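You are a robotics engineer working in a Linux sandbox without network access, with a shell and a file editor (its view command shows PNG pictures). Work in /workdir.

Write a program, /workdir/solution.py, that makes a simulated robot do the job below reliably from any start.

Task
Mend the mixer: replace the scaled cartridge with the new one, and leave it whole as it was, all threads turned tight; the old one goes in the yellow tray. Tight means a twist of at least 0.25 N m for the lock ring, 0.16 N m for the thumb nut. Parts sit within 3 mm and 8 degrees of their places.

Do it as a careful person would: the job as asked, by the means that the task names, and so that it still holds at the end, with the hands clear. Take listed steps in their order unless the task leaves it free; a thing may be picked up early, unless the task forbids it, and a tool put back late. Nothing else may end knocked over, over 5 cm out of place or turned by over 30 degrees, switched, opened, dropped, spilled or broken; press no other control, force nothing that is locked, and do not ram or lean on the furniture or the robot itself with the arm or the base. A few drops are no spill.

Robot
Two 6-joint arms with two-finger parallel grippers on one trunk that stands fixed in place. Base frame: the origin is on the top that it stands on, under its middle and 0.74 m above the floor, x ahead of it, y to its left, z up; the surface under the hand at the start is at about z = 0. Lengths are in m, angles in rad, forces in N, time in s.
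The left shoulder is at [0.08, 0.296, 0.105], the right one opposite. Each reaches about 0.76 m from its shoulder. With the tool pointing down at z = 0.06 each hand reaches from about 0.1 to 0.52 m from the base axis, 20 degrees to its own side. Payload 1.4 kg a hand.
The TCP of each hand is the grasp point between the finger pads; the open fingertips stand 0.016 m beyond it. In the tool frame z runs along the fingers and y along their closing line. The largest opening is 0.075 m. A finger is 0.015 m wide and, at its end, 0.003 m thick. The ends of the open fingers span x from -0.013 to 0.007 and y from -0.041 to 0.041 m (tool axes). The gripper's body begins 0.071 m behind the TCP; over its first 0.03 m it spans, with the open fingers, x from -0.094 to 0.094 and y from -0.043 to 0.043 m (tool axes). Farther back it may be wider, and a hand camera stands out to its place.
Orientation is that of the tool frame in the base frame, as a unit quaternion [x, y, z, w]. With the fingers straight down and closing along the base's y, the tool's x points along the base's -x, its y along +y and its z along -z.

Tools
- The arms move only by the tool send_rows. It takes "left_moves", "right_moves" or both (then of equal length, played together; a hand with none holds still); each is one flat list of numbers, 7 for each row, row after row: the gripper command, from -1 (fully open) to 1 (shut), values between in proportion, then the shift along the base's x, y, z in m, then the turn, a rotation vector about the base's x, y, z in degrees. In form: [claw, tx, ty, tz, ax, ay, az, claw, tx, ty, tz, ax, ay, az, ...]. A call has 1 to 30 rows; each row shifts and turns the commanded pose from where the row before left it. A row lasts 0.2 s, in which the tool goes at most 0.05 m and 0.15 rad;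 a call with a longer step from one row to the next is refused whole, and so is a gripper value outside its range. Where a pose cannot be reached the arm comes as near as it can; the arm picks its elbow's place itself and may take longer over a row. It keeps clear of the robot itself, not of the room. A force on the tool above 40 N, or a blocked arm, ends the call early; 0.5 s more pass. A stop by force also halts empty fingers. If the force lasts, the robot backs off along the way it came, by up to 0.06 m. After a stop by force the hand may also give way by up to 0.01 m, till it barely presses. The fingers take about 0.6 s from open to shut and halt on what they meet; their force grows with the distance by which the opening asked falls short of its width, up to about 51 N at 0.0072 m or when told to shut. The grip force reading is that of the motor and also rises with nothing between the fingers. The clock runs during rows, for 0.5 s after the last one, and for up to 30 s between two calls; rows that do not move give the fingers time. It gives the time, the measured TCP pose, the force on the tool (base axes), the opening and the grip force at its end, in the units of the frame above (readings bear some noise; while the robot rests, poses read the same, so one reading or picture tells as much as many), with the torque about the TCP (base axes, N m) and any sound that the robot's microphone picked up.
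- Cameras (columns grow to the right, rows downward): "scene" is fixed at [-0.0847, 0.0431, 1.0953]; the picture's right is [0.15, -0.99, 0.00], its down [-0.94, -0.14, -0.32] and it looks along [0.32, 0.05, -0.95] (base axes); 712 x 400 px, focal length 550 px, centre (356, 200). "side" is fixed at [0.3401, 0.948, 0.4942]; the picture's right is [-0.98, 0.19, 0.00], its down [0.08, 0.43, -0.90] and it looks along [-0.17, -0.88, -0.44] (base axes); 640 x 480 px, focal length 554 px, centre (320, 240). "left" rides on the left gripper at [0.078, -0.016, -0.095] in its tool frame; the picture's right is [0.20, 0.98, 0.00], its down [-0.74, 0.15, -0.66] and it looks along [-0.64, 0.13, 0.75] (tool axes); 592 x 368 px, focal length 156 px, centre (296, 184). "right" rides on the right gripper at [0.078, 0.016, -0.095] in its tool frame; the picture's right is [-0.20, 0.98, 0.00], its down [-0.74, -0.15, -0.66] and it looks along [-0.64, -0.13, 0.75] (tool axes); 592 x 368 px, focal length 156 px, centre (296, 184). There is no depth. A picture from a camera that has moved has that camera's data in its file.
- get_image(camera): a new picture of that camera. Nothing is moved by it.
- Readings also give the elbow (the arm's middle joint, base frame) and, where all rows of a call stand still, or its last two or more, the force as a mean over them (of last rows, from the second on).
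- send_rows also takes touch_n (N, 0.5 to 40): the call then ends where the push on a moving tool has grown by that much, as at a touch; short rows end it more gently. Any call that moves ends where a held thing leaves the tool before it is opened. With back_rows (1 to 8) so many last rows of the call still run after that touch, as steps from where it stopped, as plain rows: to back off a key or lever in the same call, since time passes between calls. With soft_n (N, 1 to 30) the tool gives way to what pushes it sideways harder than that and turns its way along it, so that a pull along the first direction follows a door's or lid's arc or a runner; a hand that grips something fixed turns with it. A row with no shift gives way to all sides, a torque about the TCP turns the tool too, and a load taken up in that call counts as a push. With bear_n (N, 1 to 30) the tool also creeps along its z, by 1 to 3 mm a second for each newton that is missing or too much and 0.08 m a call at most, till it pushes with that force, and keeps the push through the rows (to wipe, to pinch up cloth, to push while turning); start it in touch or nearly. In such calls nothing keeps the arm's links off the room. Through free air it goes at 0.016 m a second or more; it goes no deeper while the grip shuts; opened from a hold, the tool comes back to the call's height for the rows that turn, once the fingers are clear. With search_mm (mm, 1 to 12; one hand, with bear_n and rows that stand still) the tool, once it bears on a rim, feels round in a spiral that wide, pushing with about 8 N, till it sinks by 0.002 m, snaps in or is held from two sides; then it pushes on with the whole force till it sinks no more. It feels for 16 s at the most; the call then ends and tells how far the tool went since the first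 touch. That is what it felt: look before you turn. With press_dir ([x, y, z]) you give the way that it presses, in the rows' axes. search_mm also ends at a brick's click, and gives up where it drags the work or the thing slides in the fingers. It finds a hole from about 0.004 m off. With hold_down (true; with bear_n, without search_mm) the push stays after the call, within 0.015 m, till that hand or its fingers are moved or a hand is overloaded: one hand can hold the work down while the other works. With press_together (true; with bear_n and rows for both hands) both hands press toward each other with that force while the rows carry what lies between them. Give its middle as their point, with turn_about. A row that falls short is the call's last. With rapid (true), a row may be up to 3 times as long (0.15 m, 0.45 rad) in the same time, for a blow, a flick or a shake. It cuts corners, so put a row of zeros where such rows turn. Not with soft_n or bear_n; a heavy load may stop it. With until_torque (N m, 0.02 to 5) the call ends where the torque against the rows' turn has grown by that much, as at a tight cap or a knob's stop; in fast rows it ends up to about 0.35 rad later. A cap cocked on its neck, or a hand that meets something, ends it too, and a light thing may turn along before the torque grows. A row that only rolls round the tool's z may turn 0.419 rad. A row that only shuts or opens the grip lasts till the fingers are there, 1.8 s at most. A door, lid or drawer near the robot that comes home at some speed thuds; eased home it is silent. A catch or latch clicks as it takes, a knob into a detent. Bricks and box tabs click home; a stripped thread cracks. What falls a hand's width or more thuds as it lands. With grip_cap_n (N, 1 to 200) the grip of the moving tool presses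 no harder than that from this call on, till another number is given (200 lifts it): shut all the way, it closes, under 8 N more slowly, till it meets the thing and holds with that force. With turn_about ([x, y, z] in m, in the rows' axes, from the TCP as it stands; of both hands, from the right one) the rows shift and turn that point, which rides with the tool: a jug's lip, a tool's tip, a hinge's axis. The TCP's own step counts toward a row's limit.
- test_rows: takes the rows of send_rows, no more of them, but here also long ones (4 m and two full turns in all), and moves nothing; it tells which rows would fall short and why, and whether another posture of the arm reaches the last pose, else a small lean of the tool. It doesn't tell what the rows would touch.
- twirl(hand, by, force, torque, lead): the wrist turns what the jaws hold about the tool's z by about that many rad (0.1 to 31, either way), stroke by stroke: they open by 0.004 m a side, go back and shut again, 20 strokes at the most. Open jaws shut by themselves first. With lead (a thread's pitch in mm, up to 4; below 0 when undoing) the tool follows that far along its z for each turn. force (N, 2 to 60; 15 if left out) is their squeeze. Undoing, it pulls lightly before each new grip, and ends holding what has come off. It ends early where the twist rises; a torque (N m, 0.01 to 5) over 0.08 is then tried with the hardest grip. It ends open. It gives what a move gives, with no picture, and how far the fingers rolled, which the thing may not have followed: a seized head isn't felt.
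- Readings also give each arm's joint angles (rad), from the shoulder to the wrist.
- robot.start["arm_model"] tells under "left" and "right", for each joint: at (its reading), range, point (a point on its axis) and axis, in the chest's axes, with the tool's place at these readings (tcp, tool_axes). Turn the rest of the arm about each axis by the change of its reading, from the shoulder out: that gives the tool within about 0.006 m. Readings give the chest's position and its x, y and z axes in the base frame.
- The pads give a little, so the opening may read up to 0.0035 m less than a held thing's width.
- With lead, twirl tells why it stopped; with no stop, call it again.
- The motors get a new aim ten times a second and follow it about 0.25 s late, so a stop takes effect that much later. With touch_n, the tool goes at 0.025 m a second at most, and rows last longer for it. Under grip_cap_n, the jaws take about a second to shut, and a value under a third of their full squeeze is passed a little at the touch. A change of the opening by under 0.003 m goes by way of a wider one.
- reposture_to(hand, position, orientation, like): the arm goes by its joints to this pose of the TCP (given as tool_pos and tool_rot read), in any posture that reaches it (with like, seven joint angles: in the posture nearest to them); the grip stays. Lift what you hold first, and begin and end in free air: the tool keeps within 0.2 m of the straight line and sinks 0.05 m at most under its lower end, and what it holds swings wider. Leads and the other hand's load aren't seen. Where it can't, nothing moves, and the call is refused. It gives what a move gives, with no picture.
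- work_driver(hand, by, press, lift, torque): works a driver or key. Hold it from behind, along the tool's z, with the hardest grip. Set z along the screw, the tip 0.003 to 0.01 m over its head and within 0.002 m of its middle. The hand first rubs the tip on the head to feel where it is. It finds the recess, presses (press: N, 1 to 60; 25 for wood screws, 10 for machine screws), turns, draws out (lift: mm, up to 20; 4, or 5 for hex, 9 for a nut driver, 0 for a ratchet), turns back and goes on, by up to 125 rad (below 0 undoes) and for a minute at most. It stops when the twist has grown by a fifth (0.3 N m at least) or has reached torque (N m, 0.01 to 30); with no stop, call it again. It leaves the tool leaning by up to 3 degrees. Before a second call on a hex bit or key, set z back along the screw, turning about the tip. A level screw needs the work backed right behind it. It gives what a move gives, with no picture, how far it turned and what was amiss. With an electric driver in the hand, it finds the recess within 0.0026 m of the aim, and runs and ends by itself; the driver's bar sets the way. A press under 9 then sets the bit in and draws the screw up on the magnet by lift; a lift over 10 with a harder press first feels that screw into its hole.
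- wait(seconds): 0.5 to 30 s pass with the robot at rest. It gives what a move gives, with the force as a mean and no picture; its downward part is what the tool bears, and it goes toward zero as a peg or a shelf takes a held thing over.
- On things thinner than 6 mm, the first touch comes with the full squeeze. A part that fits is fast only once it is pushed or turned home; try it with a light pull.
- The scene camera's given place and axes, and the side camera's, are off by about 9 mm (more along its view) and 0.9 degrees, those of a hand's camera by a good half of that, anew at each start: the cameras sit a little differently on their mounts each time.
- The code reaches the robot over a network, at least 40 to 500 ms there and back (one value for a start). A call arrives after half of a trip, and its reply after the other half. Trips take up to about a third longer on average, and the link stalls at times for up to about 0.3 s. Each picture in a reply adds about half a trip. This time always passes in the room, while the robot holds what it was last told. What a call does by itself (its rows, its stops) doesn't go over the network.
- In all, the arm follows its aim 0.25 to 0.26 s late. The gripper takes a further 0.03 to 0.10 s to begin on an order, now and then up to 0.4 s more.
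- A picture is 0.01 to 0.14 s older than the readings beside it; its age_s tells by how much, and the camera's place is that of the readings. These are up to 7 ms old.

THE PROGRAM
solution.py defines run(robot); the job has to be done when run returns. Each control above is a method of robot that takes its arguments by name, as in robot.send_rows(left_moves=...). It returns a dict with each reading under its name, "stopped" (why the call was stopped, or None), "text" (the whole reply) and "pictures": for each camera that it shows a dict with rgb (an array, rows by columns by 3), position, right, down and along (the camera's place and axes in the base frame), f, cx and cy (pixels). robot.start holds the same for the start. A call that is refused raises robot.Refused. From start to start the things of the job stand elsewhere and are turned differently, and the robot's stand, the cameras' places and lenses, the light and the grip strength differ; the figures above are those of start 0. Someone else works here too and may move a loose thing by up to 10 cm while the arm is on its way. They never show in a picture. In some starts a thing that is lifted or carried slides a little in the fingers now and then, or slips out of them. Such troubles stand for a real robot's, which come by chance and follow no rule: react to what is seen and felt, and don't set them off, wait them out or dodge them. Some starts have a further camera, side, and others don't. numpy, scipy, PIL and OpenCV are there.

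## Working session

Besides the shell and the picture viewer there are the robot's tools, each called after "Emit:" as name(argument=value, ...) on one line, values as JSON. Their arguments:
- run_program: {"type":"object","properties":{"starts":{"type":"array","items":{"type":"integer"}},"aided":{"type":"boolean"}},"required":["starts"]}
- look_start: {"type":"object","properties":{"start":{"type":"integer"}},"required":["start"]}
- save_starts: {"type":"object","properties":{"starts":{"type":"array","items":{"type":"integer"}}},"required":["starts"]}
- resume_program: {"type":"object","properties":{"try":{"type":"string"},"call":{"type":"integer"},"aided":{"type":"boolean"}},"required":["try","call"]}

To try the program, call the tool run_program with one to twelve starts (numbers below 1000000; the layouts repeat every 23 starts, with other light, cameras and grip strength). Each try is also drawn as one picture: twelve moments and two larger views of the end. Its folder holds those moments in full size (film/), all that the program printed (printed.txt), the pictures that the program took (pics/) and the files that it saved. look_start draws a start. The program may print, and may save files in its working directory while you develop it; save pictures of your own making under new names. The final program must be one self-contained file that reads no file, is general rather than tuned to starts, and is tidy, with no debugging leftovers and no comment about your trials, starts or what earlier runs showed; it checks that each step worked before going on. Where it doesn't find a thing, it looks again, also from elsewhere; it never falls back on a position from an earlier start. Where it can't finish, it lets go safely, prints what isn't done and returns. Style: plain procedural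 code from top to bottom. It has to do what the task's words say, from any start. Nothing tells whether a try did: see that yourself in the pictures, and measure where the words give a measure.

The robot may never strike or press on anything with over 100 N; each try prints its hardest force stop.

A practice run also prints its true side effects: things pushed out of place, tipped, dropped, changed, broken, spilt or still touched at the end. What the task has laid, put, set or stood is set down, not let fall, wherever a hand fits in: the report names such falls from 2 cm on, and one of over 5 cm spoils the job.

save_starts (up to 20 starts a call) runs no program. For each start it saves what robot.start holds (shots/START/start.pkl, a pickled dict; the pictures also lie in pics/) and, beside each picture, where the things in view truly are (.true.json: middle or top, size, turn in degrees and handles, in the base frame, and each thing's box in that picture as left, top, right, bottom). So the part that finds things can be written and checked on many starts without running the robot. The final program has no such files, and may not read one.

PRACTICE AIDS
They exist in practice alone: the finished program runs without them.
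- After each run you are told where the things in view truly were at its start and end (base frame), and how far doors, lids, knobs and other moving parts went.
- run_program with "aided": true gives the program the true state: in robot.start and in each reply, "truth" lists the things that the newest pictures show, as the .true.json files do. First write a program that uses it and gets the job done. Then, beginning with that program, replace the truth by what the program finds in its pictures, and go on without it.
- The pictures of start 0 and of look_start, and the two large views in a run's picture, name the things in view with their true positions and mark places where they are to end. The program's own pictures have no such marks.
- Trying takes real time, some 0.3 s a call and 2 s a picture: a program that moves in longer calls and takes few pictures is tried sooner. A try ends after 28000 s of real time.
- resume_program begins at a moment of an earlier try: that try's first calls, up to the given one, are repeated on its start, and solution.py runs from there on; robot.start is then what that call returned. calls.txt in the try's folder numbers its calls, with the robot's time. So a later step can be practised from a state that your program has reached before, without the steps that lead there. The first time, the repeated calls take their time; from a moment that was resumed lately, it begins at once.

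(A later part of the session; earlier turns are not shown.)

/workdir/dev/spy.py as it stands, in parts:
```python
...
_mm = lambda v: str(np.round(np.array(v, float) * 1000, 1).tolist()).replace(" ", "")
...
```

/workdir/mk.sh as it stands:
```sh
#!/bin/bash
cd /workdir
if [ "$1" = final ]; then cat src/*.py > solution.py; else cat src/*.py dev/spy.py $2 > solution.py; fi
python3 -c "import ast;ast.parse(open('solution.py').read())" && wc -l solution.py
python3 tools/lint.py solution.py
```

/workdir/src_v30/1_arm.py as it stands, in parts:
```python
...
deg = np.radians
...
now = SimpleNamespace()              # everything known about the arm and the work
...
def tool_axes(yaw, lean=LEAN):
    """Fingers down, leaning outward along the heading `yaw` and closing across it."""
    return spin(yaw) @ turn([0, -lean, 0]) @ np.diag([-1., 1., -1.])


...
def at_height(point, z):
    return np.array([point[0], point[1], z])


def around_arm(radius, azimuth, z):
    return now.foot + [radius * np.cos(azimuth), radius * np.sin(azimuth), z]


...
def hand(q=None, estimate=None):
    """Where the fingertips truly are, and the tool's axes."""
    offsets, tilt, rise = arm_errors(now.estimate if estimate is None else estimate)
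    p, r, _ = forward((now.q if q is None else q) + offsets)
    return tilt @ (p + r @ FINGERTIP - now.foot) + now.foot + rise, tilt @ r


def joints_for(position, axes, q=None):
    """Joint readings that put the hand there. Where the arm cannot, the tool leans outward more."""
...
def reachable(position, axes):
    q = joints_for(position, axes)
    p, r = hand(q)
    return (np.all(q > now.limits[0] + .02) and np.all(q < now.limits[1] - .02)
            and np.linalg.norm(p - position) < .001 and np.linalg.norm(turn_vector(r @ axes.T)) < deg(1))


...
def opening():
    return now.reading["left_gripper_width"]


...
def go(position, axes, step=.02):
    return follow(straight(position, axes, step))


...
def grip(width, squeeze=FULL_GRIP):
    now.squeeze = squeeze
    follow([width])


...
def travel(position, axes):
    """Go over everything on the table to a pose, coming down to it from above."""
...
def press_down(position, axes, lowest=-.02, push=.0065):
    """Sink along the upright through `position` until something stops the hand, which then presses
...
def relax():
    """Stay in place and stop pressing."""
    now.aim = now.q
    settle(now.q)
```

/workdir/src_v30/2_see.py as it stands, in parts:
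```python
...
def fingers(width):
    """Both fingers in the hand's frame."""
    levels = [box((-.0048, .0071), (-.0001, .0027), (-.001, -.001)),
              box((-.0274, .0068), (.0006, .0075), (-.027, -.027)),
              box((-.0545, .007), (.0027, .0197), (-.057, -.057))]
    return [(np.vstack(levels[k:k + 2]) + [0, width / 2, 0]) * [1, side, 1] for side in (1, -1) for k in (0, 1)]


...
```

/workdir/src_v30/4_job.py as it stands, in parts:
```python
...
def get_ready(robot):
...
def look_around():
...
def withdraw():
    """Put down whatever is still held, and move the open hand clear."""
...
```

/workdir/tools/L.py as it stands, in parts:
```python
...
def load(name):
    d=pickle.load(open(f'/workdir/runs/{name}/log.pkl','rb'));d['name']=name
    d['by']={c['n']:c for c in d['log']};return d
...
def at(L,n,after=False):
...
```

```bash
cd /workdir && cat dev/spy.py && cat dev/x3.py && cat dev/x4.py
```

```text
# ---- development logger
import copy, functools, pickle, traceback, time as _time
_LOG, _T, _DEPTH = [], {}, [0]
_NAMES = {"old cartridge": "scaled cartridge", "handle": "mixer handle"}
_CENTRE = {"old cartridge": [-.00135, 0, .043], "new cartridge": [-.00135, 0, .043], "lock ring": [0, 0, .008], "limit collar": [0, 0, .0045],
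           "cover dome": [0, 0, .0165], "handle": [-.032, 0, .01], "thumb nut": [0, 0, .008]}
_mm = lambda v: str(np.round(np.array(v, float) * 1000, 1).tolist()).replace(" ", "")
_idx = lambda part: [f is part.form for f in part.forms].index(True)


def _state():
    s = {k: v for k, v in vars(now).items() if k not in ("robot", "reading", "heard", "fitted", "held")}
    s["fitted"] = [p.name for p in now.fitted]
    s["held"] = now.held and dict(vars(now.held), part=now.held.part.name)
    return copy.deepcopy((s, {p.name: (_idx(p), p.place) for p in PARTS}))


def _restore(state):
    s, parts = copy.deepcopy(state)
    by = {p.name: p for p in PARTS}
    for name, (k, place) in parts.items(): by[name].form, by[name].place = by[name].forms[k], place
    s["fitted"] = [by[n] for n in s["fitted"]]
    s["held"] = s["held"] and SimpleNamespace(**dict(s["held"], part=by[s["held"]["part"]]))
    vars(now).update(s)


class _Spy:
    def __init__(self, robot):
        self._r, self.start, self.Refused, self.n = robot, robot.start, robot.Refused, 0
        for t in robot.start.get("truth", []): _T[t["name"]] = t

    def __getattr__(self, name):
        def call(**kw):
            before = _state()
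            stack = [f.name for f in traceback.extract_stack()[:-1] if f.name in globals() and not f.name.startswith("_")]
            try: r = getattr(self._r, name)(**kw)
            except self.Refused as e:
                _say("REFUSED", name, stack[-4:], e); raise
            self.n += 1
            d = {k: v for k, v in r.items() if k != "pictures"}
            d.update(n=self.n, call=name, kw=kw, before=before, stack=stack)
            for cam, p in r.get("pictures", {}).items():
                d["picture"] = {**p, "rgb": cv2.imencode(".png", np.asarray(p["rgb"]))[1].tobytes()}
            _LOG.append(d)
            for t in r.get("truth", []): _T[t["name"]] = dict(t, n=self.n)
            extra = [l for l in r["text"].split("\n") if l and not l.startswith(("t:", "left_", "right_", "chest", "left joints", "right joints"))]
            if name == "send_rows" and (extra or r["stopped"]) or r.get("stopped"): _say("!!", stack[-4:], r["stopped"], str(extra)[:300])
            return r
        return call


def _say(*a):
    with open("trace.txt", "a") as f:
        print("%4d %s" % (getattr(getattr(now, "robot", None), "n", 0), " " * _DEPTH[0]), *a, file=f)


def _true(part):
    return _T.get(_NAMES.get(part.name, part.name))


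def _middle(part, form):
    axes = turn([0, form.tilt, 0])
    whole = np.vstack(part.forms[0].solid if form.tilt == 0 or part not in (OLD, NEW) else [BARREL] + NECK + SPINDLE)
    return axes @ _CENTRE[part.name] - UP * (whole @ axes.T)[:, 2].min()


def _err(part, position, axes, form=None):
    t = _true(part)
    if not t: return "-"
    form = form or part.form
    c = position + axes @ _middle(part, form)
    m = _T.get("_m")
    if m is not None and apart(c, mixer()[0]) < .05: c = c - mixer()[0] + m
    return "true-est %s yaw %.0f tilt %s age %d" % (_mm((t["centre"] - c) @ spin(heading(hand()[1]))), np.degrees(wrap(deg(t["yaw"] + 90) - heading(axes))) * form.keyed, t["tilt"], now.robot.n - t.get("n", 0))


def _held():
    return ("HELD " + _err(now.held.part, *held_pose())) if now.held else ""


def _wrap(name, after=None, enter=False):
    f = globals()[name]

    @functools.wraps(f)
    def _g(*a, **k):
        if enter:
            _say(name, getattr(a[0], "name", "") if a else "", "t=%.0f" % now.reading["t"] if hasattr(now, "reading") else ""); _DEPTH[0] += 1
        try: r = f(*a, **k)
        except Stuck as e:
            if not hasattr(e, "said"): e.said = True; _say("RAISE", type(e).__name__, e)
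            raise
        finally: _DEPTH[0] -= enter
        if after: _say(name, after(r, *a))
        return r
    globals()[name] = _g


def _rel():
    return _mm((hand()[0] - mixer()[0]) @ spin(heading(hand()[1])))


def _fit(r):
    if not r: return "none"
    part = next(p for p in PARTS if any(f is r.form for f in p.forms))
    return "%s/%.0f n=%d share %.2f score %.2f x %s size %.3f %s" % (part.name, np.degrees(r.form.tilt), r.count, r.share, r.score, _mm(r.x[:3]), r.x[4], _err(part, *resting(r.form, r.x[:3], r.x[3]), r.form))


def _where(part):
    t = _true(part)
    return "%s %s yaw %s tilt %s age %d" % (part.name, t["centre"], t["yaw"], t["tilt"], now.robot.n - t.get("n", 0)) if t else ""


_F = {}
_fo = fit_outline
def fit_outline(*a):
    _F["f"] = _fo(*a); return _F["f"]
for _n in ("remove", "put_on", "park", "discard", "pick_up", "lower_into_place", "screw_down", "find_mixer", "find_slot", "recover", "stand_up", "tip_upright", "straighten", "withdraw"):
    if _n in globals(): _wrap(_n, enter=True)
_wrap("calibrate_camera", lambda r: "%s %s share %.2f" % (r, _mm(now.mount), _F["f"].share))
_wrap("locate", lambda r, *a: "%s%d %.2f hand %s play %s %s" % ("" if r else "FAILED ", _F["f"].count, _F["f"].share, _rel(), np.round(now.estimate[LASTING:] * 1000).astype(int).tolist(), _held()))
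_wrap("find_mixer", lambda r: _mm(now.estimate[:LASTING]))
_wrap("search", lambda r, *a: _fit(r) + (" rank %.2f" % r.rank if r else " %s/%.0f" % (a[0].name, np.degrees(a[1].tilt))))
_wrap("track", lambda r, *a: _fit(r))
_wrap("inspect", lambda r, *a: _fit(r))
_wrap("feel_table", lambda r, fit, *a: "z %.1f lowest %.1f %s" % (1000 * fit.x[2], 1000 * (np.vstack(fingers(opening())) @ hand()[1].T + hand()[0])[:, 2].min(), _fit(fit)))
_wrap("hold", lambda r, *a: "%s %s" % (_mm(now.held.position), _held()))
_wrap("bearing", lambda r, *a: "%.0f blue %.2f true %s" % (np.degrees(r[0]), r[1], [float(np.degrees(wrap(deg(_T[k]["yaw"] + 90))).round()) for k in ("new cartridge", "mixer handle") if k in _T]))
_wrap("choose_grip", lambda r, part: "%s roll %.0f" % (np.degrees(r).round(), np.degrees(wrap(heading(part.place[1]) + r[0] - azimuth_of(part.place[0])))))
_wrap("close_on", lambda r, part, *a: "%s w %.4f f %.0f hand %s" % (r, opening(), now.reading["left_gripper_force"], _rel() if apart(hand()[0], mixer()[0]) < .05 else _mm(hand()[0])))
_wrap("press_down", lambda r, *a: "%s z %.1f F %s %s" % (r, 1000 * held_pose()[0][2] if now.held else 1000 * hand()[0][2], now.reading["left_ft_force"], _held()))
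_wrap("comes_off", lambda r: "%s %s" % (r, _where(_T["_last"]) if "_last" in _T else ""))
_wrap("is_seated", lambda r, part: "%s %s" % (r, _where(part)))
_wrap("let_go", lambda r, *a: _where(_T["_last"]) if "_last" in _T else "")
_wrap("free_spot", lambda r, *a: _mm(r))
_wrap("see_tray", lambda r: "%s true %s" % (r and _mm(now.tray[0]), _T.get("scrap tray", {}).get("centre")))
_wrap("screw_down", lambda r, part: "Tz %s" % [d["left_ft_torque"][2] for d in _LOG if d["stack"][-3:-1] == ["screw_down", "follow"] and d["before"][0]["fitted"][-1] == part.name])
_persist = persist
def persist(step, part):
    _T["_last"] = part; return _persist(step, part)
_run = run
def run(robot):
    spy = _Spy(robot)
    if "thumb nut" in _T: _T["_m"] = at_height(_T["thumb nut"]["centre"], 0).round(2)
    t0 = _time.time()
    try: _run(spy)
    except Exception: print(traceback.format_exc()[-900:])
    finally:
        _say("end t=%.0f real %.0f cpu %.0f est %s" % (now.reading["t"], _time.time() - t0, _time.process_time(), _mm(now.estimate[:LASTING])))
        pickle.dump(dict(start={k: v for k, v in robot.start.items() if k != "pictures"}, log=_LOG, end=_state()), open("log.pkl", "wb"))


# ---- experiment: forced slip-outs
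import random as _random
_X = dict(left=None, done=set(), step=None)
_P = .6
_hold0 = hold
def hold(part, *a):
    _hold0(part, *a)
    _X["left"] = None
    if _X["step"] not in _X["done"]:
        _X["done"].add(_X["step"])
        if _X["rng"].random() < _P and _X["step"][0] != "straighten":
            _X["left"] = _X["rng"].randint(5, 26)
_persist0 = persist
def persist(step, part):
    _X["step"] = step.__name__, part.name
    return _persist0(step, part)
_send0 = send
def send(rows, **options):
    if _X["left"] is not None and now.held:
        if _X["left"] < len(rows) - 1:
            k, _X["left"] = _X["left"], None
            claw = 1 - 2 * min(opening() + .009, .075) / .075
            rest = (list(rows[k:k + 2]) + [[0] * 7] * 2)[:3]
            _say("FORCED DROP", now.held.part.name, "row", k)
            print("FORCED", now.robot.n, now.held.part.name, end=" ")
            _send0(list(rows[:k]) + [[claw] + list(r[1:]) for r in rest[:2]] + [[claw] + [0] * 6] + [[1] + [0] * 6] * 3)
            now.aim = now.q
            _say("   at", _rel(), _mm(hand()[0]), opening())
            return False
        _X["left"] -= len(rows) - 1
    return _send0(rows, **options)
_run0 = run
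def run(robot):
    _X["rng"] = _random.Random(int(1e6 * sum(robot.start["left_tool_pos"])) + _SEED)
    _run0(robot)
_SEED = 1


# ---- experiment: where does the arm keep clear of itself
def _poses_rows(qs):
    rows, aim = [], now.aim
    for q in qs:
        (p0, r0, _), (p1, r1, _) = forward(aim), forward(q)
        rows.append([now.claw, *(p1 - p0), *np.degrees(turn_vector(r1 @ r0.T))]); aim = q
    return rows
def _run(robot):
    get_ready(robot)
    p, r = hand()
    go(at_height(p, .2), tool_axes(heading(r), deg(20)), .012)
    relax()
    reposture("right", [.2, -.44, .22], tool_axes(deg(-45), deg(20)))
    out = []
    for az in (70, -20):
        travel(*station(deg(az)))
        for z in (.015, .06, .19):
            for lean in (-35, -13, 0, 13, 25, 37):
                for roll in (0, 30, 60, 90, -60, -90):
                    if az < 0 and (roll in (30, -90) or lean in (-35, 25, 0)): continue
                    if z > .1 and lean < 13: continue
                    rs = np.arange(.26, .075, -.01)
                    qs = through((around_arm(r, deg(az), z), tool_axes(deg(az + roll), deg(lean))) for r in rs)
                    try: t = robot.test_rows(left_moves=np.ravel(_poses_rows(qs)).tolist())["text"]
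                    except robot.Refused as e: t = "REFUSED " + str(e)
                    out.append((az, z, lean, roll, qs, t))
    pickle.dump(out, open("near.pkl", "wb"))
    print(out[20][-1])
```

```bash
cd /workdir && cat > dev/x5.py <<'EOF'


# ---- experiment: how far can the hand lean at the table
def _run(robot):
    get_ready(robot)
    look_around()
    grip(.03)
    az = deg(82)
    for roll in (85, -85):
        yaw = az + deg(roll)
        travel(around_arm(.26, az, .06), tool_axes(yaw, 0))
        for lean in (0, 30, 40, 46, 52, 58, 64, -30, -38, -44, -50, -56) if roll > 0 else (0, 46, 52, 58, -38, -44, -50):
            r = tool_axes(yaw, deg(lean))
            p = around_arm(.26, az, .045)
            go(p, r)
            go(at_height(p, .03), r)
            ok = press_down(p, r, -.02, .005)
            F = now.reading["left_ft_force"]
            relax()
            p1, r1 = hand()
            low = (np.vstack(fingers(opening())) @ r1.T + p1)[:, 2].min()
            print(roll, lean, ok, "lean %.1f tip z %.1f finger low %.1f" % (np.degrees(np.arcsin(-r1[2, 0])), p1[2] * 1000, low * 1000), _mm(p1 - p), F, np.round(now.q, 2))
            go(at_height(p1, .05), r1)
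        go(p, tool_axes(yaw, 0))
    withdraw()
EOF
./mk.sh dev dev/x5.py
```

```text
1658 solution.py
undefined: [] unused: []
call unused locals {'cam'}
```

Emit:
run_program(starts=[0,20], aided=true)

```text
start 0: the program ran to its end; ended at 292 s after 209 calls; force stops 0; side effects: none; picture: runs/033_start0/film.png
truly, at the start (base frame, m): new cartridge middle [0.136, 0.072, 0.043], turned 43.0 degrees; mixer handle middle [0.208, 0.2, 0.136], turned -90.0 degrees; cover dome middle [0.24, 0.2, 0.109], turned -90.0 degrees; thumb nut middle [0.24, 0.2, 0.154], turned -90.0 degrees; yellow tray top [0.35, 0.03, 0.004], turned -160.0 degrees; leaflet middle [0.476, 0.382, 0.133], turned -74.0 degrees; scrap tray middle [0.35, 0.03, 0.013], turned -160.0 degrees
truly, at the end (base frame, m): new cartridge middle [0.136, 0.072, 0.043], turned 43.0 degrees; mixer handle middle [0.208, 0.2, 0.136], turned -90.0 degrees; cover dome middle [0.24, 0.2, 0.109], turned -90.0 degrees; thumb nut middle [0.24, 0.2, 0.154], turned -90.0 degrees; yellow tray top [0.35, 0.03, 0.004], turned -160.0 degrees; leaflet middle [0.476, 0.382, 0.133], turned -74.0 degrees
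85 0 True lean 0.0 tip z 2.6 finger low 3.5 [0.1,2.1,-42.4] [-1.0, 1.2, 8.2] [-1.59  0.08  2.17  0.88  1.58  1.27]
85 30 True lean 29.7 tip z 5.7 finger low 3.0 [0.8,1.2,-39.3] [1.5, 2.4, 7.7] [-1.22  0.07  2.18  0.95  2.1   1.66]
85 40 True lean 39.8 tip z 6.7 finger low 2.8 [1.0,0.7,-38.3] [0.3, -0.2, 5.8] [-1.11  0.15  2.15  1.03  2.26  1.82]
85 46 True lean 45.6 tip z 7.3 finger low 2.9 [1.2,1.0,-37.7] [0.7, 0.4, 6.9] [-1.05  0.21  2.12  1.09  2.34  1.92]
85 52 True lean 51.7 tip z 8.0 finger low 3.0 [0.3,-0.4,-37.0] [3.4, 0.0, 7.0] [-1.    0.28  2.1   1.17  2.41  2.05]
85 58 True lean 56.6 tip z 21.6 finger low 14.0 [-2.6,-8.2,-23.4] [-0.2, 0.4, 6.6] [-0.95  0.34  2.04  1.32  2.47  2.04]
85 64 True lean 58.9 tip z 38.5 finger low 27.8 [-4.4,-14.0,-6.5] [0.6, 1.8, 5.5] [-0.9   0.41  1.97  1.49  2.53  2.04]
85 -30 True lean -29.8 tip z 7.3 finger low 5.7 [-0.6,0.9,-37.7] [-0.3, 0.5, 5.6] [-1.86  0.34  2.04  1.02  1.14  0.93]
85 -38 True lean -38.2 tip z 8.1 finger low 5.9 [0.1,-0.3,-36.9] [-0.4, 0.0, 5.2] [-1.92  0.44  2.    1.09  1.04  0.84]
85 -44 True lean -43.4 tip z 18.0 finger low 15.3 [-0.5,0.3,-27.0] [1.9, -1.4, 5.0] [-1.94  0.49  1.94  1.17  0.98  0.76]
85 -50 True lean -49.7 tip z 30.2 finger low 25.4 [0.6,-1.1,-14.8] [4.1, -5.6, 3.8] [-1.97  0.55  1.9   1.28  0.92  0.68]
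85 -56 True lean -55.7 tip z 42.1 finger low 29.1 [-0.2,-0.3,-2.9] [-1.0, 1.1, 5.8] [-1.99  0.61  1.84  1.38  0.86  0.59]
-85 0 True lean 0.0 tip z 2.7 finger low 3.5 [0.9,2.0,-42.3] [1.0, 1.2, 8.2] [-1.26  0.08  2.17  0.87  1.58 -1.37]
-85 46 True lean 45.9 tip z 7.7 finger low 3.2 [-1.0,1.2,-37.3] [0.1, 0.0, 6.4] [-1.8   0.19  2.13  1.07  0.82 -2.01]
-85 52 True lean 51.4 tip z 9.4 finger low 3.3 [-1.3,-3.1,-35.6] [-1.8, 1.7, 4.8] [-1.85  0.25  2.1   1.15  0.75 -2.04]
-85 58 True lean 55.5 tip z 17.5 finger low 8.9 [-0.2,-10.9,-27.5] [2.3, 0.3, 6.2] [-1.9   0.32  2.05  1.28  0.69 -2.05]
-85 -38 True lean -38.1 tip z 7.9 finger low 5.7 [0.9,1.1,-37.1] [0.4, 0.3, 5.8] [-0.94  0.47  1.98  1.11  2.12 -0.93]
-85 -44 True lean -43.4 tip z 17.3 finger low 14.7 [0.0,-0.3,-27.7] [-0.1, -0.4, 4.8] [-0.91  0.52  1.93  1.19  2.18 -0.85]
-85 -50 True lean -49.7 tip z 29.6 finger low 24.9 [-0.6,-0.9,-15.4] [-5.5, -3.7, 1.7] [-0.89  0.58  1.88  1.3   2.24 -0.77]

start 20: the program ran to its end; ended at 319 s after 215 calls; force stops 0; side effects: none; picture: runs/033_start20/film.png
truly, at the start (base frame, m): new cartridge middle [0.191, -0.061, 0.043], turned -66.0 degrees; mixer handle middle [0.308, 0.15, 0.136], turned -90.0 degrees; cover dome middle [0.34, 0.15, 0.109], turned -90.0 degrees; thumb nut middle [0.34, 0.15, 0.154], turned -90.0 degrees; yellow tray top [0.356, -0.067, 0.004], turned -129.0 degrees; leaflet middle [0.569, 0.373, 0.133], turned -86.0 degrees; scrap tray middle [0.356, -0.067, 0.013], turned -129.0 degrees
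truly, at the end (base frame, m): new cartridge middle [0.191, -0.061, 0.043], turned -66.0 degrees; mixer handle middle [0.308, 0.15, 0.136], turned -90.0 degrees; cover dome middle [0.34, 0.15, 0.109], turned -90.0 degrees; thumb nut middle [0.34, 0.15, 0.154], turned -90.0 degrees; yellow tray top [0.356, -0.067, 0.004], turned -129.0 degrees
85 0 True lean -0.0 tip z 3.6 finger low 4.6 [-0.5,0.6,-41.4] [-0.8, 0.2, 6.8] [-1.58  0.07  2.17  0.91  1.59  1.44]
85 30 True lean 29.8 tip z 6.2 finger low 3.5 [0.2,0.7,-38.8] [-0.6, 0.1, 6.3] [-1.22  0.07  2.17  0.99  2.11  1.82]
85 40 True lean 39.8 tip z 7.0 finger low 3.2 [0.5,-0.7,-38.0] [2.2, 1.0, 7.5] [-1.1   0.14  2.15  1.07  2.26  1.99]
85 46 True lean 45.9 tip z 8.4 finger low 3.3 [0.2,-1.8,-36.6] [2.0, 1.6, 5.9] [-1.04  0.21  2.12  1.13  2.35  2.05]
85 52 True lean 50.8 tip z 10.7 finger low 3.2 [-3.0,-8.1,-34.3] [0.6, 0.6, 5.4] [-0.99  0.29  2.08  1.23  2.42  2.05]
85 58 True lean 53.4 tip z 20.7 finger low 10.8 [-4.9,-14.0,-24.3] [-0.4, 1.0, 5.1] [-0.95  0.35  2.03  1.36  2.48  2.05]
85 64 True lean 53.8 tip z 36.6 finger low 24.3 [-6.9,-20.3,-8.4] [-3.5, -3.9, 0.2] [-0.89  0.4   2.01  1.48  2.55  2.04]
85 -30 True lean -29.9 tip z 8.0 finger low 6.5 [-0.2,0.1,-37.0] [-0.5, -0.5, 6.0] [-1.86  0.32  2.05  1.05  1.14  1.11]
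85 -38 True lean -38.1 tip z 9.1 finger low 6.9 [0.3,-1.1,-35.9] [-1.5, 0.8, 5.1] [-1.91  0.42  2.    1.12  1.04  1.01]
85 -44 True lean -44.1 tip z 20.8 finger low 18.2 [0.2,-1.2,-24.2] [0.6, -0.9, 5.0] [-1.94  0.48  1.94  1.22  0.98  0.93]
85 -50 True lean -50.3 tip z 33.4 finger low 27.6 [0.9,-2.5,-11.6] [0.9, -1.2, 3.5] [-1.97  0.54  1.89  1.32  0.92  0.85]
85 -56 True lean -55.9 tip z 44.0 finger low 30.6 [0.2,1.8,-1.0] [-0.2, 0.8, 6.3] [-1.98  0.6   1.84  1.41  0.85  0.77]
-85 0 True lean 0.1 tip z 3.1 finger low 4.0 [-0.1,0.7,-41.9] [1.3, -1.3, 6.0] [-1.25  0.07  2.17  0.91  1.59 -1.19]
-85 46 True lean 45.9 tip z 8.4 finger low 4.0 [0.2,0.6,-36.6] [-2.0, 0.7, 6.6] [-1.79  0.18  2.13  1.1   0.83 -1.83]
-85 52 True lean 51.7 tip z 9.2 finger low 3.9 [0.1,-2.9,-35.8] [0.6, -1.0, 6.6] [-1.85  0.24  2.11  1.18  0.75 -1.93]
-85 58 True lean 56.5 tip z 19.8 finger low 11.9 [-0.4,-8.4,-25.2] [4.6, 1.8, 5.9] [-1.9   0.31  2.05  1.31  0.69 -1.93]
-85 -38 True lean -38.0 tip z 8.2 finger low 6.0 [-0.6,-0.3,-36.8] [-0.3, 0.0, 4.7] [-0.93  0.46  1.98  1.13  2.13 -0.75]
-85 -44 True lean -43.8 tip z 18.1 finger low 15.5 [-0.1,-0.6,-26.9] [0.2, 1.5, 6.6] [-0.91  0.52  1.93  1.23  2.19 -0.68]
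-85 -50 True lean -49.9 tip z 30.6 finger low 25.5 [-0.7,-0.2,-14.4] [0.9, 1.0, 5.7] [-0.89  0.58  1.87  1.34  2.24 -0.59]
```

```bash
cd /workdir && cat > /tmp/t.py <<'EOF'
exec(open('tools/L.py').read())
for run in ('033_start0','033_start20'):
  L=load(run);at(L,100)
  print(now.limits)
  az=deg(82)
  for roll in (50,60,70,80,-50,-60,-70,-80):
    print(roll,[ '%.2f'%r if all(reachable(around_arm(r,az,z),tool_axes(az+deg(roll),deg(l))) for l in (-38,-20,0,25,52) for z in (.004,.06,.1)) else '  - ' for r in np.arange(.18,.42,.02)])
EOF
python3 /tmp/t.py
```

```text
[[-2.5831 -1.5359  0.0349 -1.5359  0.0349 -2.0595]
 [ 3.0194  2.0595  3.0543  1.5359  3.1067  2.0595]]
50 ['  - ', '  - ', '  - ', '  - ', '  - ', '  - ', '  - ', '  - ', '  - ', '  - ', '  - ', '  - ']
60 ['  - ', '  - ', '  - ', '  - ', '  - ', '  - ', '  - ', '  - ', '  - ', '  - ', '  - ', '  - ']
70 ['  - ', '  - ', '  - ', '  - ', '  - ', '  - ', '  - ', '  - ', '  - ', '  - ', '  - ', '  - ']
80 ['  - ', '  - ', '  - ', '  - ', '0.26', '0.28', '  - ', '  - ', '  - ', '  - ', '  - ', '  - ']
-50 ['  - ', '  - ', '  - ', '  - ', '  - ', '  - ', '  - ', '  - ', '  - ', '  - ', '  - ', '  - ']
-60 ['  - ', '  - ', '  - ', '  - ', '  - ', '  - ', '  - ', '  - ', '  - ', '  - ', '  - ', '  - ']
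-70 ['  - ', '  - ', '  - ', '  - ', '  - ', '  - ', '  - ', '  - ', '  - ', '  - ', '  - ', '  - ']
-80 ['  - ', '  - ', '  - ', '  - ', '0.26', '  - ', '  - ', '  - ', '  - ', '  - ', '  - ', '  - ']
[[-2.5831 -1.5359  0.0349 -1.5359  0.0349 -2.0595]
 [ 3.0194  2.0595  3.0543  1.5359  3.1067  2.0595]]
50 ['  - ', '  - ', '  - ', '  - ', '  - ', '  - ', '  - ', '  - ', '  - ', '  - ', '  - ', '  - ']
60 ['  - ', '  - ', '  - ', '  - ', '  - ', '  - ', '  - ', '  - ', '  - ', '  - ', '  - ', '  - ']
70 ['  - ', '  - ', '  - ', '  - ', '  - ', '  - ', '  - ', '  - ', '  - ', '  - ', '  - ', '  - ']
80 ['  - ', '  - ', '  - ', '  - ', '  - ', '  - ', '  - ', '  - ', '  - ', '  - ', '  - ', '  - ']
-50 ['  - ', '  - ', '  - ', '  - ', '  - ', '  - ', '  - ', '  - ', '  - ', '  - ', '  - ', '  - ']
-60 ['  - ', '  - ', '  - ', '  - ', '  - ', '  - ', '  - ', '  - ', '  - ', '  - ', '  - ', '  - ']
-70 ['  - ', '  - ', '  - ', '  - ', '  - ', '  - ', '  - ', '  - ', '  - ', '  - ', '  - ', '  - ']
-80 ['  - ', '  - ', '  - ', '  - ', '  - ', '  - ', '  - ', '  - ', '  - ', '  - ', '  - ', '  - ']
```

```bash
cd /workdir && cat > /tmp/t.py <<'EOF'
exec(open('tools/L.py').read())
for run in ('033_start20',):
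  L=load(run);at(L,100)
  az=deg(82)
  for roll in (60,70,75,80,-70,-75,-80):
    for l,z in ((-38,.004),(-38,.06),(-38,.09),(52,.004),(52,.06),(52,.09)):
      o=[]
      for r in np.arange(.18,.42,.03):
        P=around_arm(r,az,z),tool_axes(az+deg(roll),deg(l));q=joints_for(*P)
        o.append('%.2f %s %.2f %5.2f'%(r,'ok' if reachable(*P) else '--',q[3],q[5]))
      print(roll,l,z,' | '.join(o))
EOF
python3 /tmp/t.py
```

```text
60 -38 0.004 0.18 ok 1.23  0.61 | 0.21 ok 1.27  0.65 | 0.24 ok 1.31  0.68 | 0.27 ok 1.36  0.71 | 0.30 ok 1.43  0.73 | 0.33 -- 1.49  0.75 | 0.36 -- 1.49  0.75 | 0.39 -- 1.49  0.76
60 -38 0.06 0.18 ok 1.44  0.61 | 0.21 ok 1.47  0.65 | 0.24 -- 1.49  0.68 | 0.27 -- 1.49  0.69 | 0.30 -- 1.49  0.70 | 0.33 -- 1.49  0.71 | 0.36 -- 1.49  0.73 | 0.39 -- 1.49  0.74
60 -38 0.09 0.18 -- 1.49  0.56 | 0.21 -- 1.49  0.60 | 0.24 -- 1.49  0.63 | 0.27 -- 1.49  0.66 | 0.30 -- 1.49  0.68 | 0.33 -- 1.49  0.69 | 0.36 -- 1.49  0.71 | 0.39 -- 1.49  0.72
60 52 0.004 0.18 ok 0.99  1.96 | 0.21 ok 0.85  1.79 | 0.24 ok 0.74  1.66 | 0.27 ok 0.65  1.56 | 0.30 ok 0.59  1.48 | 0.33 ok 0.55  1.41 | 0.36 ok 0.53  1.36 | 0.39 ok 0.53  1.32
60 52 0.06 0.18 ok 1.28  1.97 | 0.21 ok 1.14  1.80 | 0.24 ok 1.02  1.67 | 0.27 ok 0.92  1.57 | 0.30 ok 0.85  1.48 | 0.33 ok 0.80  1.42 | 0.36 ok 0.76  1.37 | 0.39 ok 0.75  1.32
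60 52 0.09 0.18 ok 1.42  1.98 | 0.21 ok 1.27  1.81 | 0.24 ok 1.15  1.67 | 0.27 ok 1.05  1.57 | 0.30 ok 0.97  1.49 | 0.33 ok 0.92  1.42 | 0.36 ok 0.89  1.37 | 0.39 ok 0.87  1.32
70 -38 0.004 0.18 ok 1.17  0.70 | 0.21 ok 1.20  0.75 | 0.24 ok 1.23  0.79 | 0.27 ok 1.27  0.83 | 0.30 ok 1.32  0.86 | 0.33 ok 1.39  0.88 | 0.36 ok 1.47  0.91 | 0.39 -- 1.49  0.91
70 -38 0.06 0.18 ok 1.39  0.70 | 0.21 ok 1.41  0.75 | 0.24 ok 1.43  0.79 | 0.27 ok 1.46  0.83 | 0.30 -- 1.49  0.85 | 0.33 -- 1.49  0.87 | 0.36 -- 1.49  0.88 | 0.39 -- 1.49  0.89
70 -38 0.09 0.18 -- 1.49  0.68 | 0.21 -- 1.49  0.73 | 0.24 -- 1.49  0.77 | 0.27 -- 1.49  0.80 | 0.30 -- 1.49  0.82 | 0.33 -- 1.49  0.84 | 0.36 -- 1.49  0.86 | 0.39 -- 1.49  0.88
70 52 0.004 0.18 -- 1.12  2.18 | 0.21 -- 1.02  2.05 | 0.24 ok 0.95  1.94 | 0.27 ok 0.89  1.85 | 0.30 ok 0.85  1.77 | 0.33 ok 0.83  1.71 | 0.36 ok 0.82  1.65 | 0.39 ok 0.83  1.61
70 52 0.06 0.18 -- 1.39  2.19 | 0.21 -- 1.29  2.06 | 0.24 ok 1.21  1.94 | 0.27 ok 1.14  1.85 | 0.30 ok 1.09  1.78 | 0.33 ok 1.05  1.71 | 0.36 ok 1.04  1.66 | 0.39 ok 1.04  1.61
70 52 0.09 0.18 -- 1.65 -1.75 | 0.21 -- 1.42  2.06 | 0.24 ok 1.33  1.95 | 0.27 ok 1.26  1.86 | 0.30 ok 1.21  1.78 | 0.33 ok 1.17  1.72 | 0.36 ok 1.15  1.66 | 0.39 ok 1.15  1.62
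75 -38 0.004 0.18 ok 1.14  0.75 | 0.21 ok 1.16  0.80 | 0.24 ok 1.18  0.85 | 0.27 ok 1.22  0.89 | 0.30 ok 1.26  0.92 | 0.33 ok 1.32  0.95 | 0.36 ok 1.39  0.98 | 0.39 ok 1.48  1.00
75 -38 0.06 0.18 ok 1.37  0.75 | 0.21 ok 1.37  0.81 | 0.24 ok 1.39  0.85 | 0.27 ok 1.41  0.89 | 0.30 ok 1.45  0.93 | 0.33 ok 1.49  0.95 | 0.36 -- 1.49  0.97 | 0.39 -- 1.49  0.98
75 -38 0.09 0.18 ok 1.49  0.75 | 0.21 ok 1.49  0.81 | 0.24 ok 1.49  0.85 | 0.27 -- 1.49  0.88 | 0.30 -- 1.49  0.91 | 0.33 -- 1.49  0.93 | 0.36 -- 1.49  0.95 | 0.39 -- 1.49  0.96
75 52 0.004 0.18 -- 1.17  2.28 | 0.21 -- 1.10  2.16 | 0.24 -- 1.04  2.06 | 0.27 ok 1.00  1.98 | 0.30 ok 0.97  1.91 | 0.33 ok 0.96  1.85 | 0.36 ok 0.96  1.80 | 0.39 ok 0.98  1.76
75 52 0.06 0.18 -- 1.44  2.28 | 0.21 -- 1.36  2.17 | 0.24 -- 1.29  2.07 | 0.27 ok 1.24  1.98 | 0.30 ok 1.20  1.91 | 0.33 ok 1.18  1.85 | 0.36 ok 1.17  1.80 | 0.39 ok 1.18  1.76
75 52 0.09 0.18 -- 1.68 -0.93 | 0.21 -- 1.49  2.18 | 0.24 -- 1.42  2.07 | 0.27 ok 1.36  1.99 | 0.30 ok 1.32  1.92 | 0.33 ok 1.30  1.86 | 0.36 ok 1.29  1.81 | 0.39 ok 1.29  1.76
80 -38 0.004 0.18 ok 1.11  0.80 | 0.21 ok 1.12  0.86 | 0.24 ok 1.14  0.91 | 0.27 ok 1.17  0.95 | 0.30 ok 1.20  0.99 | 0.33 ok 1.25  1.03 | 0.36 ok 1.31  1.06 | 0.39 ok 1.39  1.08
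80 -38 0.06 0.18 ok 1.34  0.80 | 0.21 ok 1.34  0.86 | 0.24 ok 1.34  0.91 | 0.27 ok 1.36  0.96 | 0.30 ok 1.39  1.00 | 0.33 ok 1.43  1.03 | 0.36 ok 1.49  1.06 | 0.39 -- 1.49  1.07
80 -38 0.09 0.18 ok 1.47  0.80 | 0.21 ok 1.46  0.86 | 0.24 ok 1.46  0.92 | 0.27 ok 1.47  0.96 | 0.30 ok 1.49  0.99 | 0.33 -- 1.49  1.02 | 0.36 -- 1.49  1.04 | 0.39 -- 1.49  1.05
80 52 0.004 0.18 -- 1.23  2.36 | 0.21 -- 1.17  2.26 | 0.24 -- 1.13  2.17 | 0.27 -- 1.10  2.10 | 0.30 ok 1.09  2.04 | 0.33 ok 1.09  1.98 | 0.36 ok 1.10  1.94 | 0.39 ok 1.12  1.89
80 52 0.06 0.18 -- 1.49  2.38 | 0.21 -- 1.42  2.27 | 0.24 -- 1.37  2.18 | 0.27 -- 1.33  2.10 | 0.30 -- 1.31  2.04 | 0.33 ok 1.30  1.99 | 0.36 ok 1.30  1.94 | 0.39 ok 1.32  1.90
80 52 0.09 0.18 -- 1.68 -0.78 | 0.21 -- 1.49  2.52 | 0.24 -- 1.49  2.20 | 0.27 -- 1.45  2.11 | 0.30 -- 1.43  2.04 | 0.33 ok 1.41  1.99 | 0.36 ok 1.42  1.94 | 0.39 ok 1.44  1.90
-70 -38 0.004 0.18 ok 1.19 -0.45 | 0.21 ok 1.21 -0.49 | 0.24 ok 1.25 -0.54 | 0.27 ok 1.29 -0.57 | 0.30 ok 1.34 -0.60 | 0.33 ok 1.41 -0.63 | 0.36 ok 1.49 -0.66 | 0.39 -- 1.49 -0.66
-70 -38 0.06 0.18 ok 1.41 -0.44 | 0.21 ok 1.42 -0.49 | 0.24 ok 1.45 -0.53 | 0.27 ok 1.48 -0.57 | 0.30 -- 1.49 -0.59 | 0.33 -- 1.49 -0.60 | 0.36 -- 1.49 -0.62 | 0.39 -- 1.49 -0.63
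-70 -38 0.09 0.18 -- 1.49 -0.39 | 0.21 -- 1.49 -0.45 | 0.24 -- 1.49 -0.49 | 0.27 -- 1.49 -0.52 | 0.30 -- 1.49 -0.55 | 0.33 -- 1.49 -0.57 | 0.36 -- 1.49 -0.59 | 0.39 -- 1.49 -0.61
-70 52 0.004 0.18 ok 1.08 -1.90 | 0.21 ok 0.99 -1.77 | 0.24 ok 0.91 -1.67 | 0.27 ok 0.86 -1.58 | 0.30 ok 0.82 -1.51 | 0.33 ok 0.80 -1.46 | 0.36 ok 0.80 -1.41 | 0.39 ok 0.81 -1.37
-70 52 0.06 0.18 ok 1.35 -1.89 | 0.21 ok 1.25 -1.76 | 0.24 ok 1.16 -1.66 | 0.27 ok 1.09 -1.58 | 0.30 ok 1.05 -1.51 | 0.33 ok 1.02 -1.45 | 0.36 ok 1.00 -1.40 | 0.39 ok 1.00 -1.36
-70 52 0.09 0.18 ok 1.48 -1.89 | 0.21 ok 1.37 -1.76 | 0.24 ok 1.28 -1.66 | 0.27 ok 1.21 -1.57 | 0.30 ok 1.16 -1.50 | 0.33 ok 1.13 -1.45 | 0.36 ok 1.11 -1.40 | 0.39 ok 1.11 -1.36
-75 -38 0.004 0.18 ok 1.16 -0.49 | 0.21 ok 1.18 -0.55 | 0.24 ok 1.20 -0.60 | 0.27 ok 1.24 -0.64 | 0.30 ok 1.28 -0.67 | 0.33 ok 1.34 -0.70 | 0.36 ok 1.41 -0.73 | 0.39 ok 1.49 -0.75
-75 -38 0.06 0.18 ok 1.39 -0.49 | 0.21 ok 1.39 -0.54 | 0.24 ok 1.41 -0.59 | 0.27 ok 1.43 -0.63 | 0.30 ok 1.47 -0.67 | 0.33 -- 1.49 -0.69 | 0.36 -- 1.49 -0.70 | 0.39 -- 1.49 -0.72
-75 -38 0.09 0.18 -- 1.49 -0.46 | 0.21 -- 1.49 -0.52 | 0.24 -- 1.49 -0.57 | 0.27 -- 1.49 -0.60 | 0.30 -- 1.49 -0.63 | 0.33 -- 1.49 -0.66 | 0.36 -- 1.49 -0.68 | 0.39 -- 1.49 -0.70
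-75 52 0.004 0.18 ok 1.14 -2.00 | 0.21 ok 1.06 -1.88 | 0.24 ok 1.01 -1.79 | 0.27 ok 0.96 -1.71 | 0.30 ok 0.94 -1.65 | 0.33 ok 0.93 -1.59 | 0.36 ok 0.93 -1.55 | 0.39 ok 0.95 -1.51
-75 52 0.06 0.18 ok 1.40 -1.99 | 0.21 ok 1.31 -1.88 | 0.24 ok 1.25 -1.78 | 0.27 ok 1.19 -1.70 | 0.30 ok 1.16 -1.64 | 0.33 ok 1.14 -1.59 | 0.36 ok 1.13 -1.54 | 0.39 ok 1.14 -1.50
-75 52 0.09 0.18 -- 1.66  3.07 | 0.21 ok 1.44 -1.87 | 0.24 ok 1.37 -1.78 | 0.27 ok 1.31 -1.70 | 0.30 ok 1.27 -1.64 | 0.33 ok 1.25 -1.58 | 0.36 ok 1.24 -1.54 | 0.39 ok 1.25 -1.50
-80 -38 0.004 0.18 ok 1.13 -0.54 | 0.21 ok 1.14 -0.60 | 0.24 ok 1.16 -0.66 | 0.27 ok 1.19 -0.70 | 0.30 ok 1.22 -0.74 | 0.33 ok 1.27 -0.78 | 0.36 ok 1.33 -0.81 | 0.39 ok 1.41 -0.83
-80 -38 0.06 0.18 ok 1.36 -0.54 | 0.21 ok 1.36 -0.60 | 0.24 ok 1.37 -0.65 | 0.27 ok 1.38 -0.70 | 0.30 ok 1.41 -0.74 | 0.33 ok 1.46 -0.77 | 0.36 -- 1.49 -0.80 | 0.39 -- 1.49 -0.81
-80 -38 0.09 0.18 ok 1.48 -0.54 | 0.21 ok 1.48 -0.60 | 0.24 ok 1.48 -0.65 | 0.27 ok 1.49 -0.69 | 0.30 -- 1.49 -0.72 | 0.33 -- 1.49 -0.75 | 0.36 -- 1.49 -0.77 | 0.39 -- 1.49 -0.79
-80 52 0.004 0.18 -- 1.19 -2.08 | 0.21 ok 1.13 -1.98 | 0.24 ok 1.09 -1.90 | 0.27 ok 1.06 -1.83 | 0.30 ok 1.05 -1.77 | 0.33 ok 1.05 -1.72 | 0.36 ok 1.06 -1.68 | 0.39 ok 1.09 -1.64
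-80 52 0.06 0.18 -- 1.45 -2.08 | 0.21 ok 1.38 -1.98 | 0.24 ok 1.33 -1.89 | 0.27 ok 1.29 -1.82 | 0.30 ok 1.26 -1.76 | 0.33 ok 1.25 -1.71 | 0.36 ok 1.26 -1.67 | 0.39 ok 1.28 -1.64
-80 52 0.09 0.18 -- 1.59  1.68 | 0.21 -- 1.49 -2.01 | 0.24 ok 1.45 -1.89 | 0.27 ok 1.40 -1.82 | 0.30 ok 1.38 -1.76 | 0.33 ok 1.36 -1.71 | 0.36 ok 1.37 -1.67 | 0.39 ok 1.39 -1.63
```

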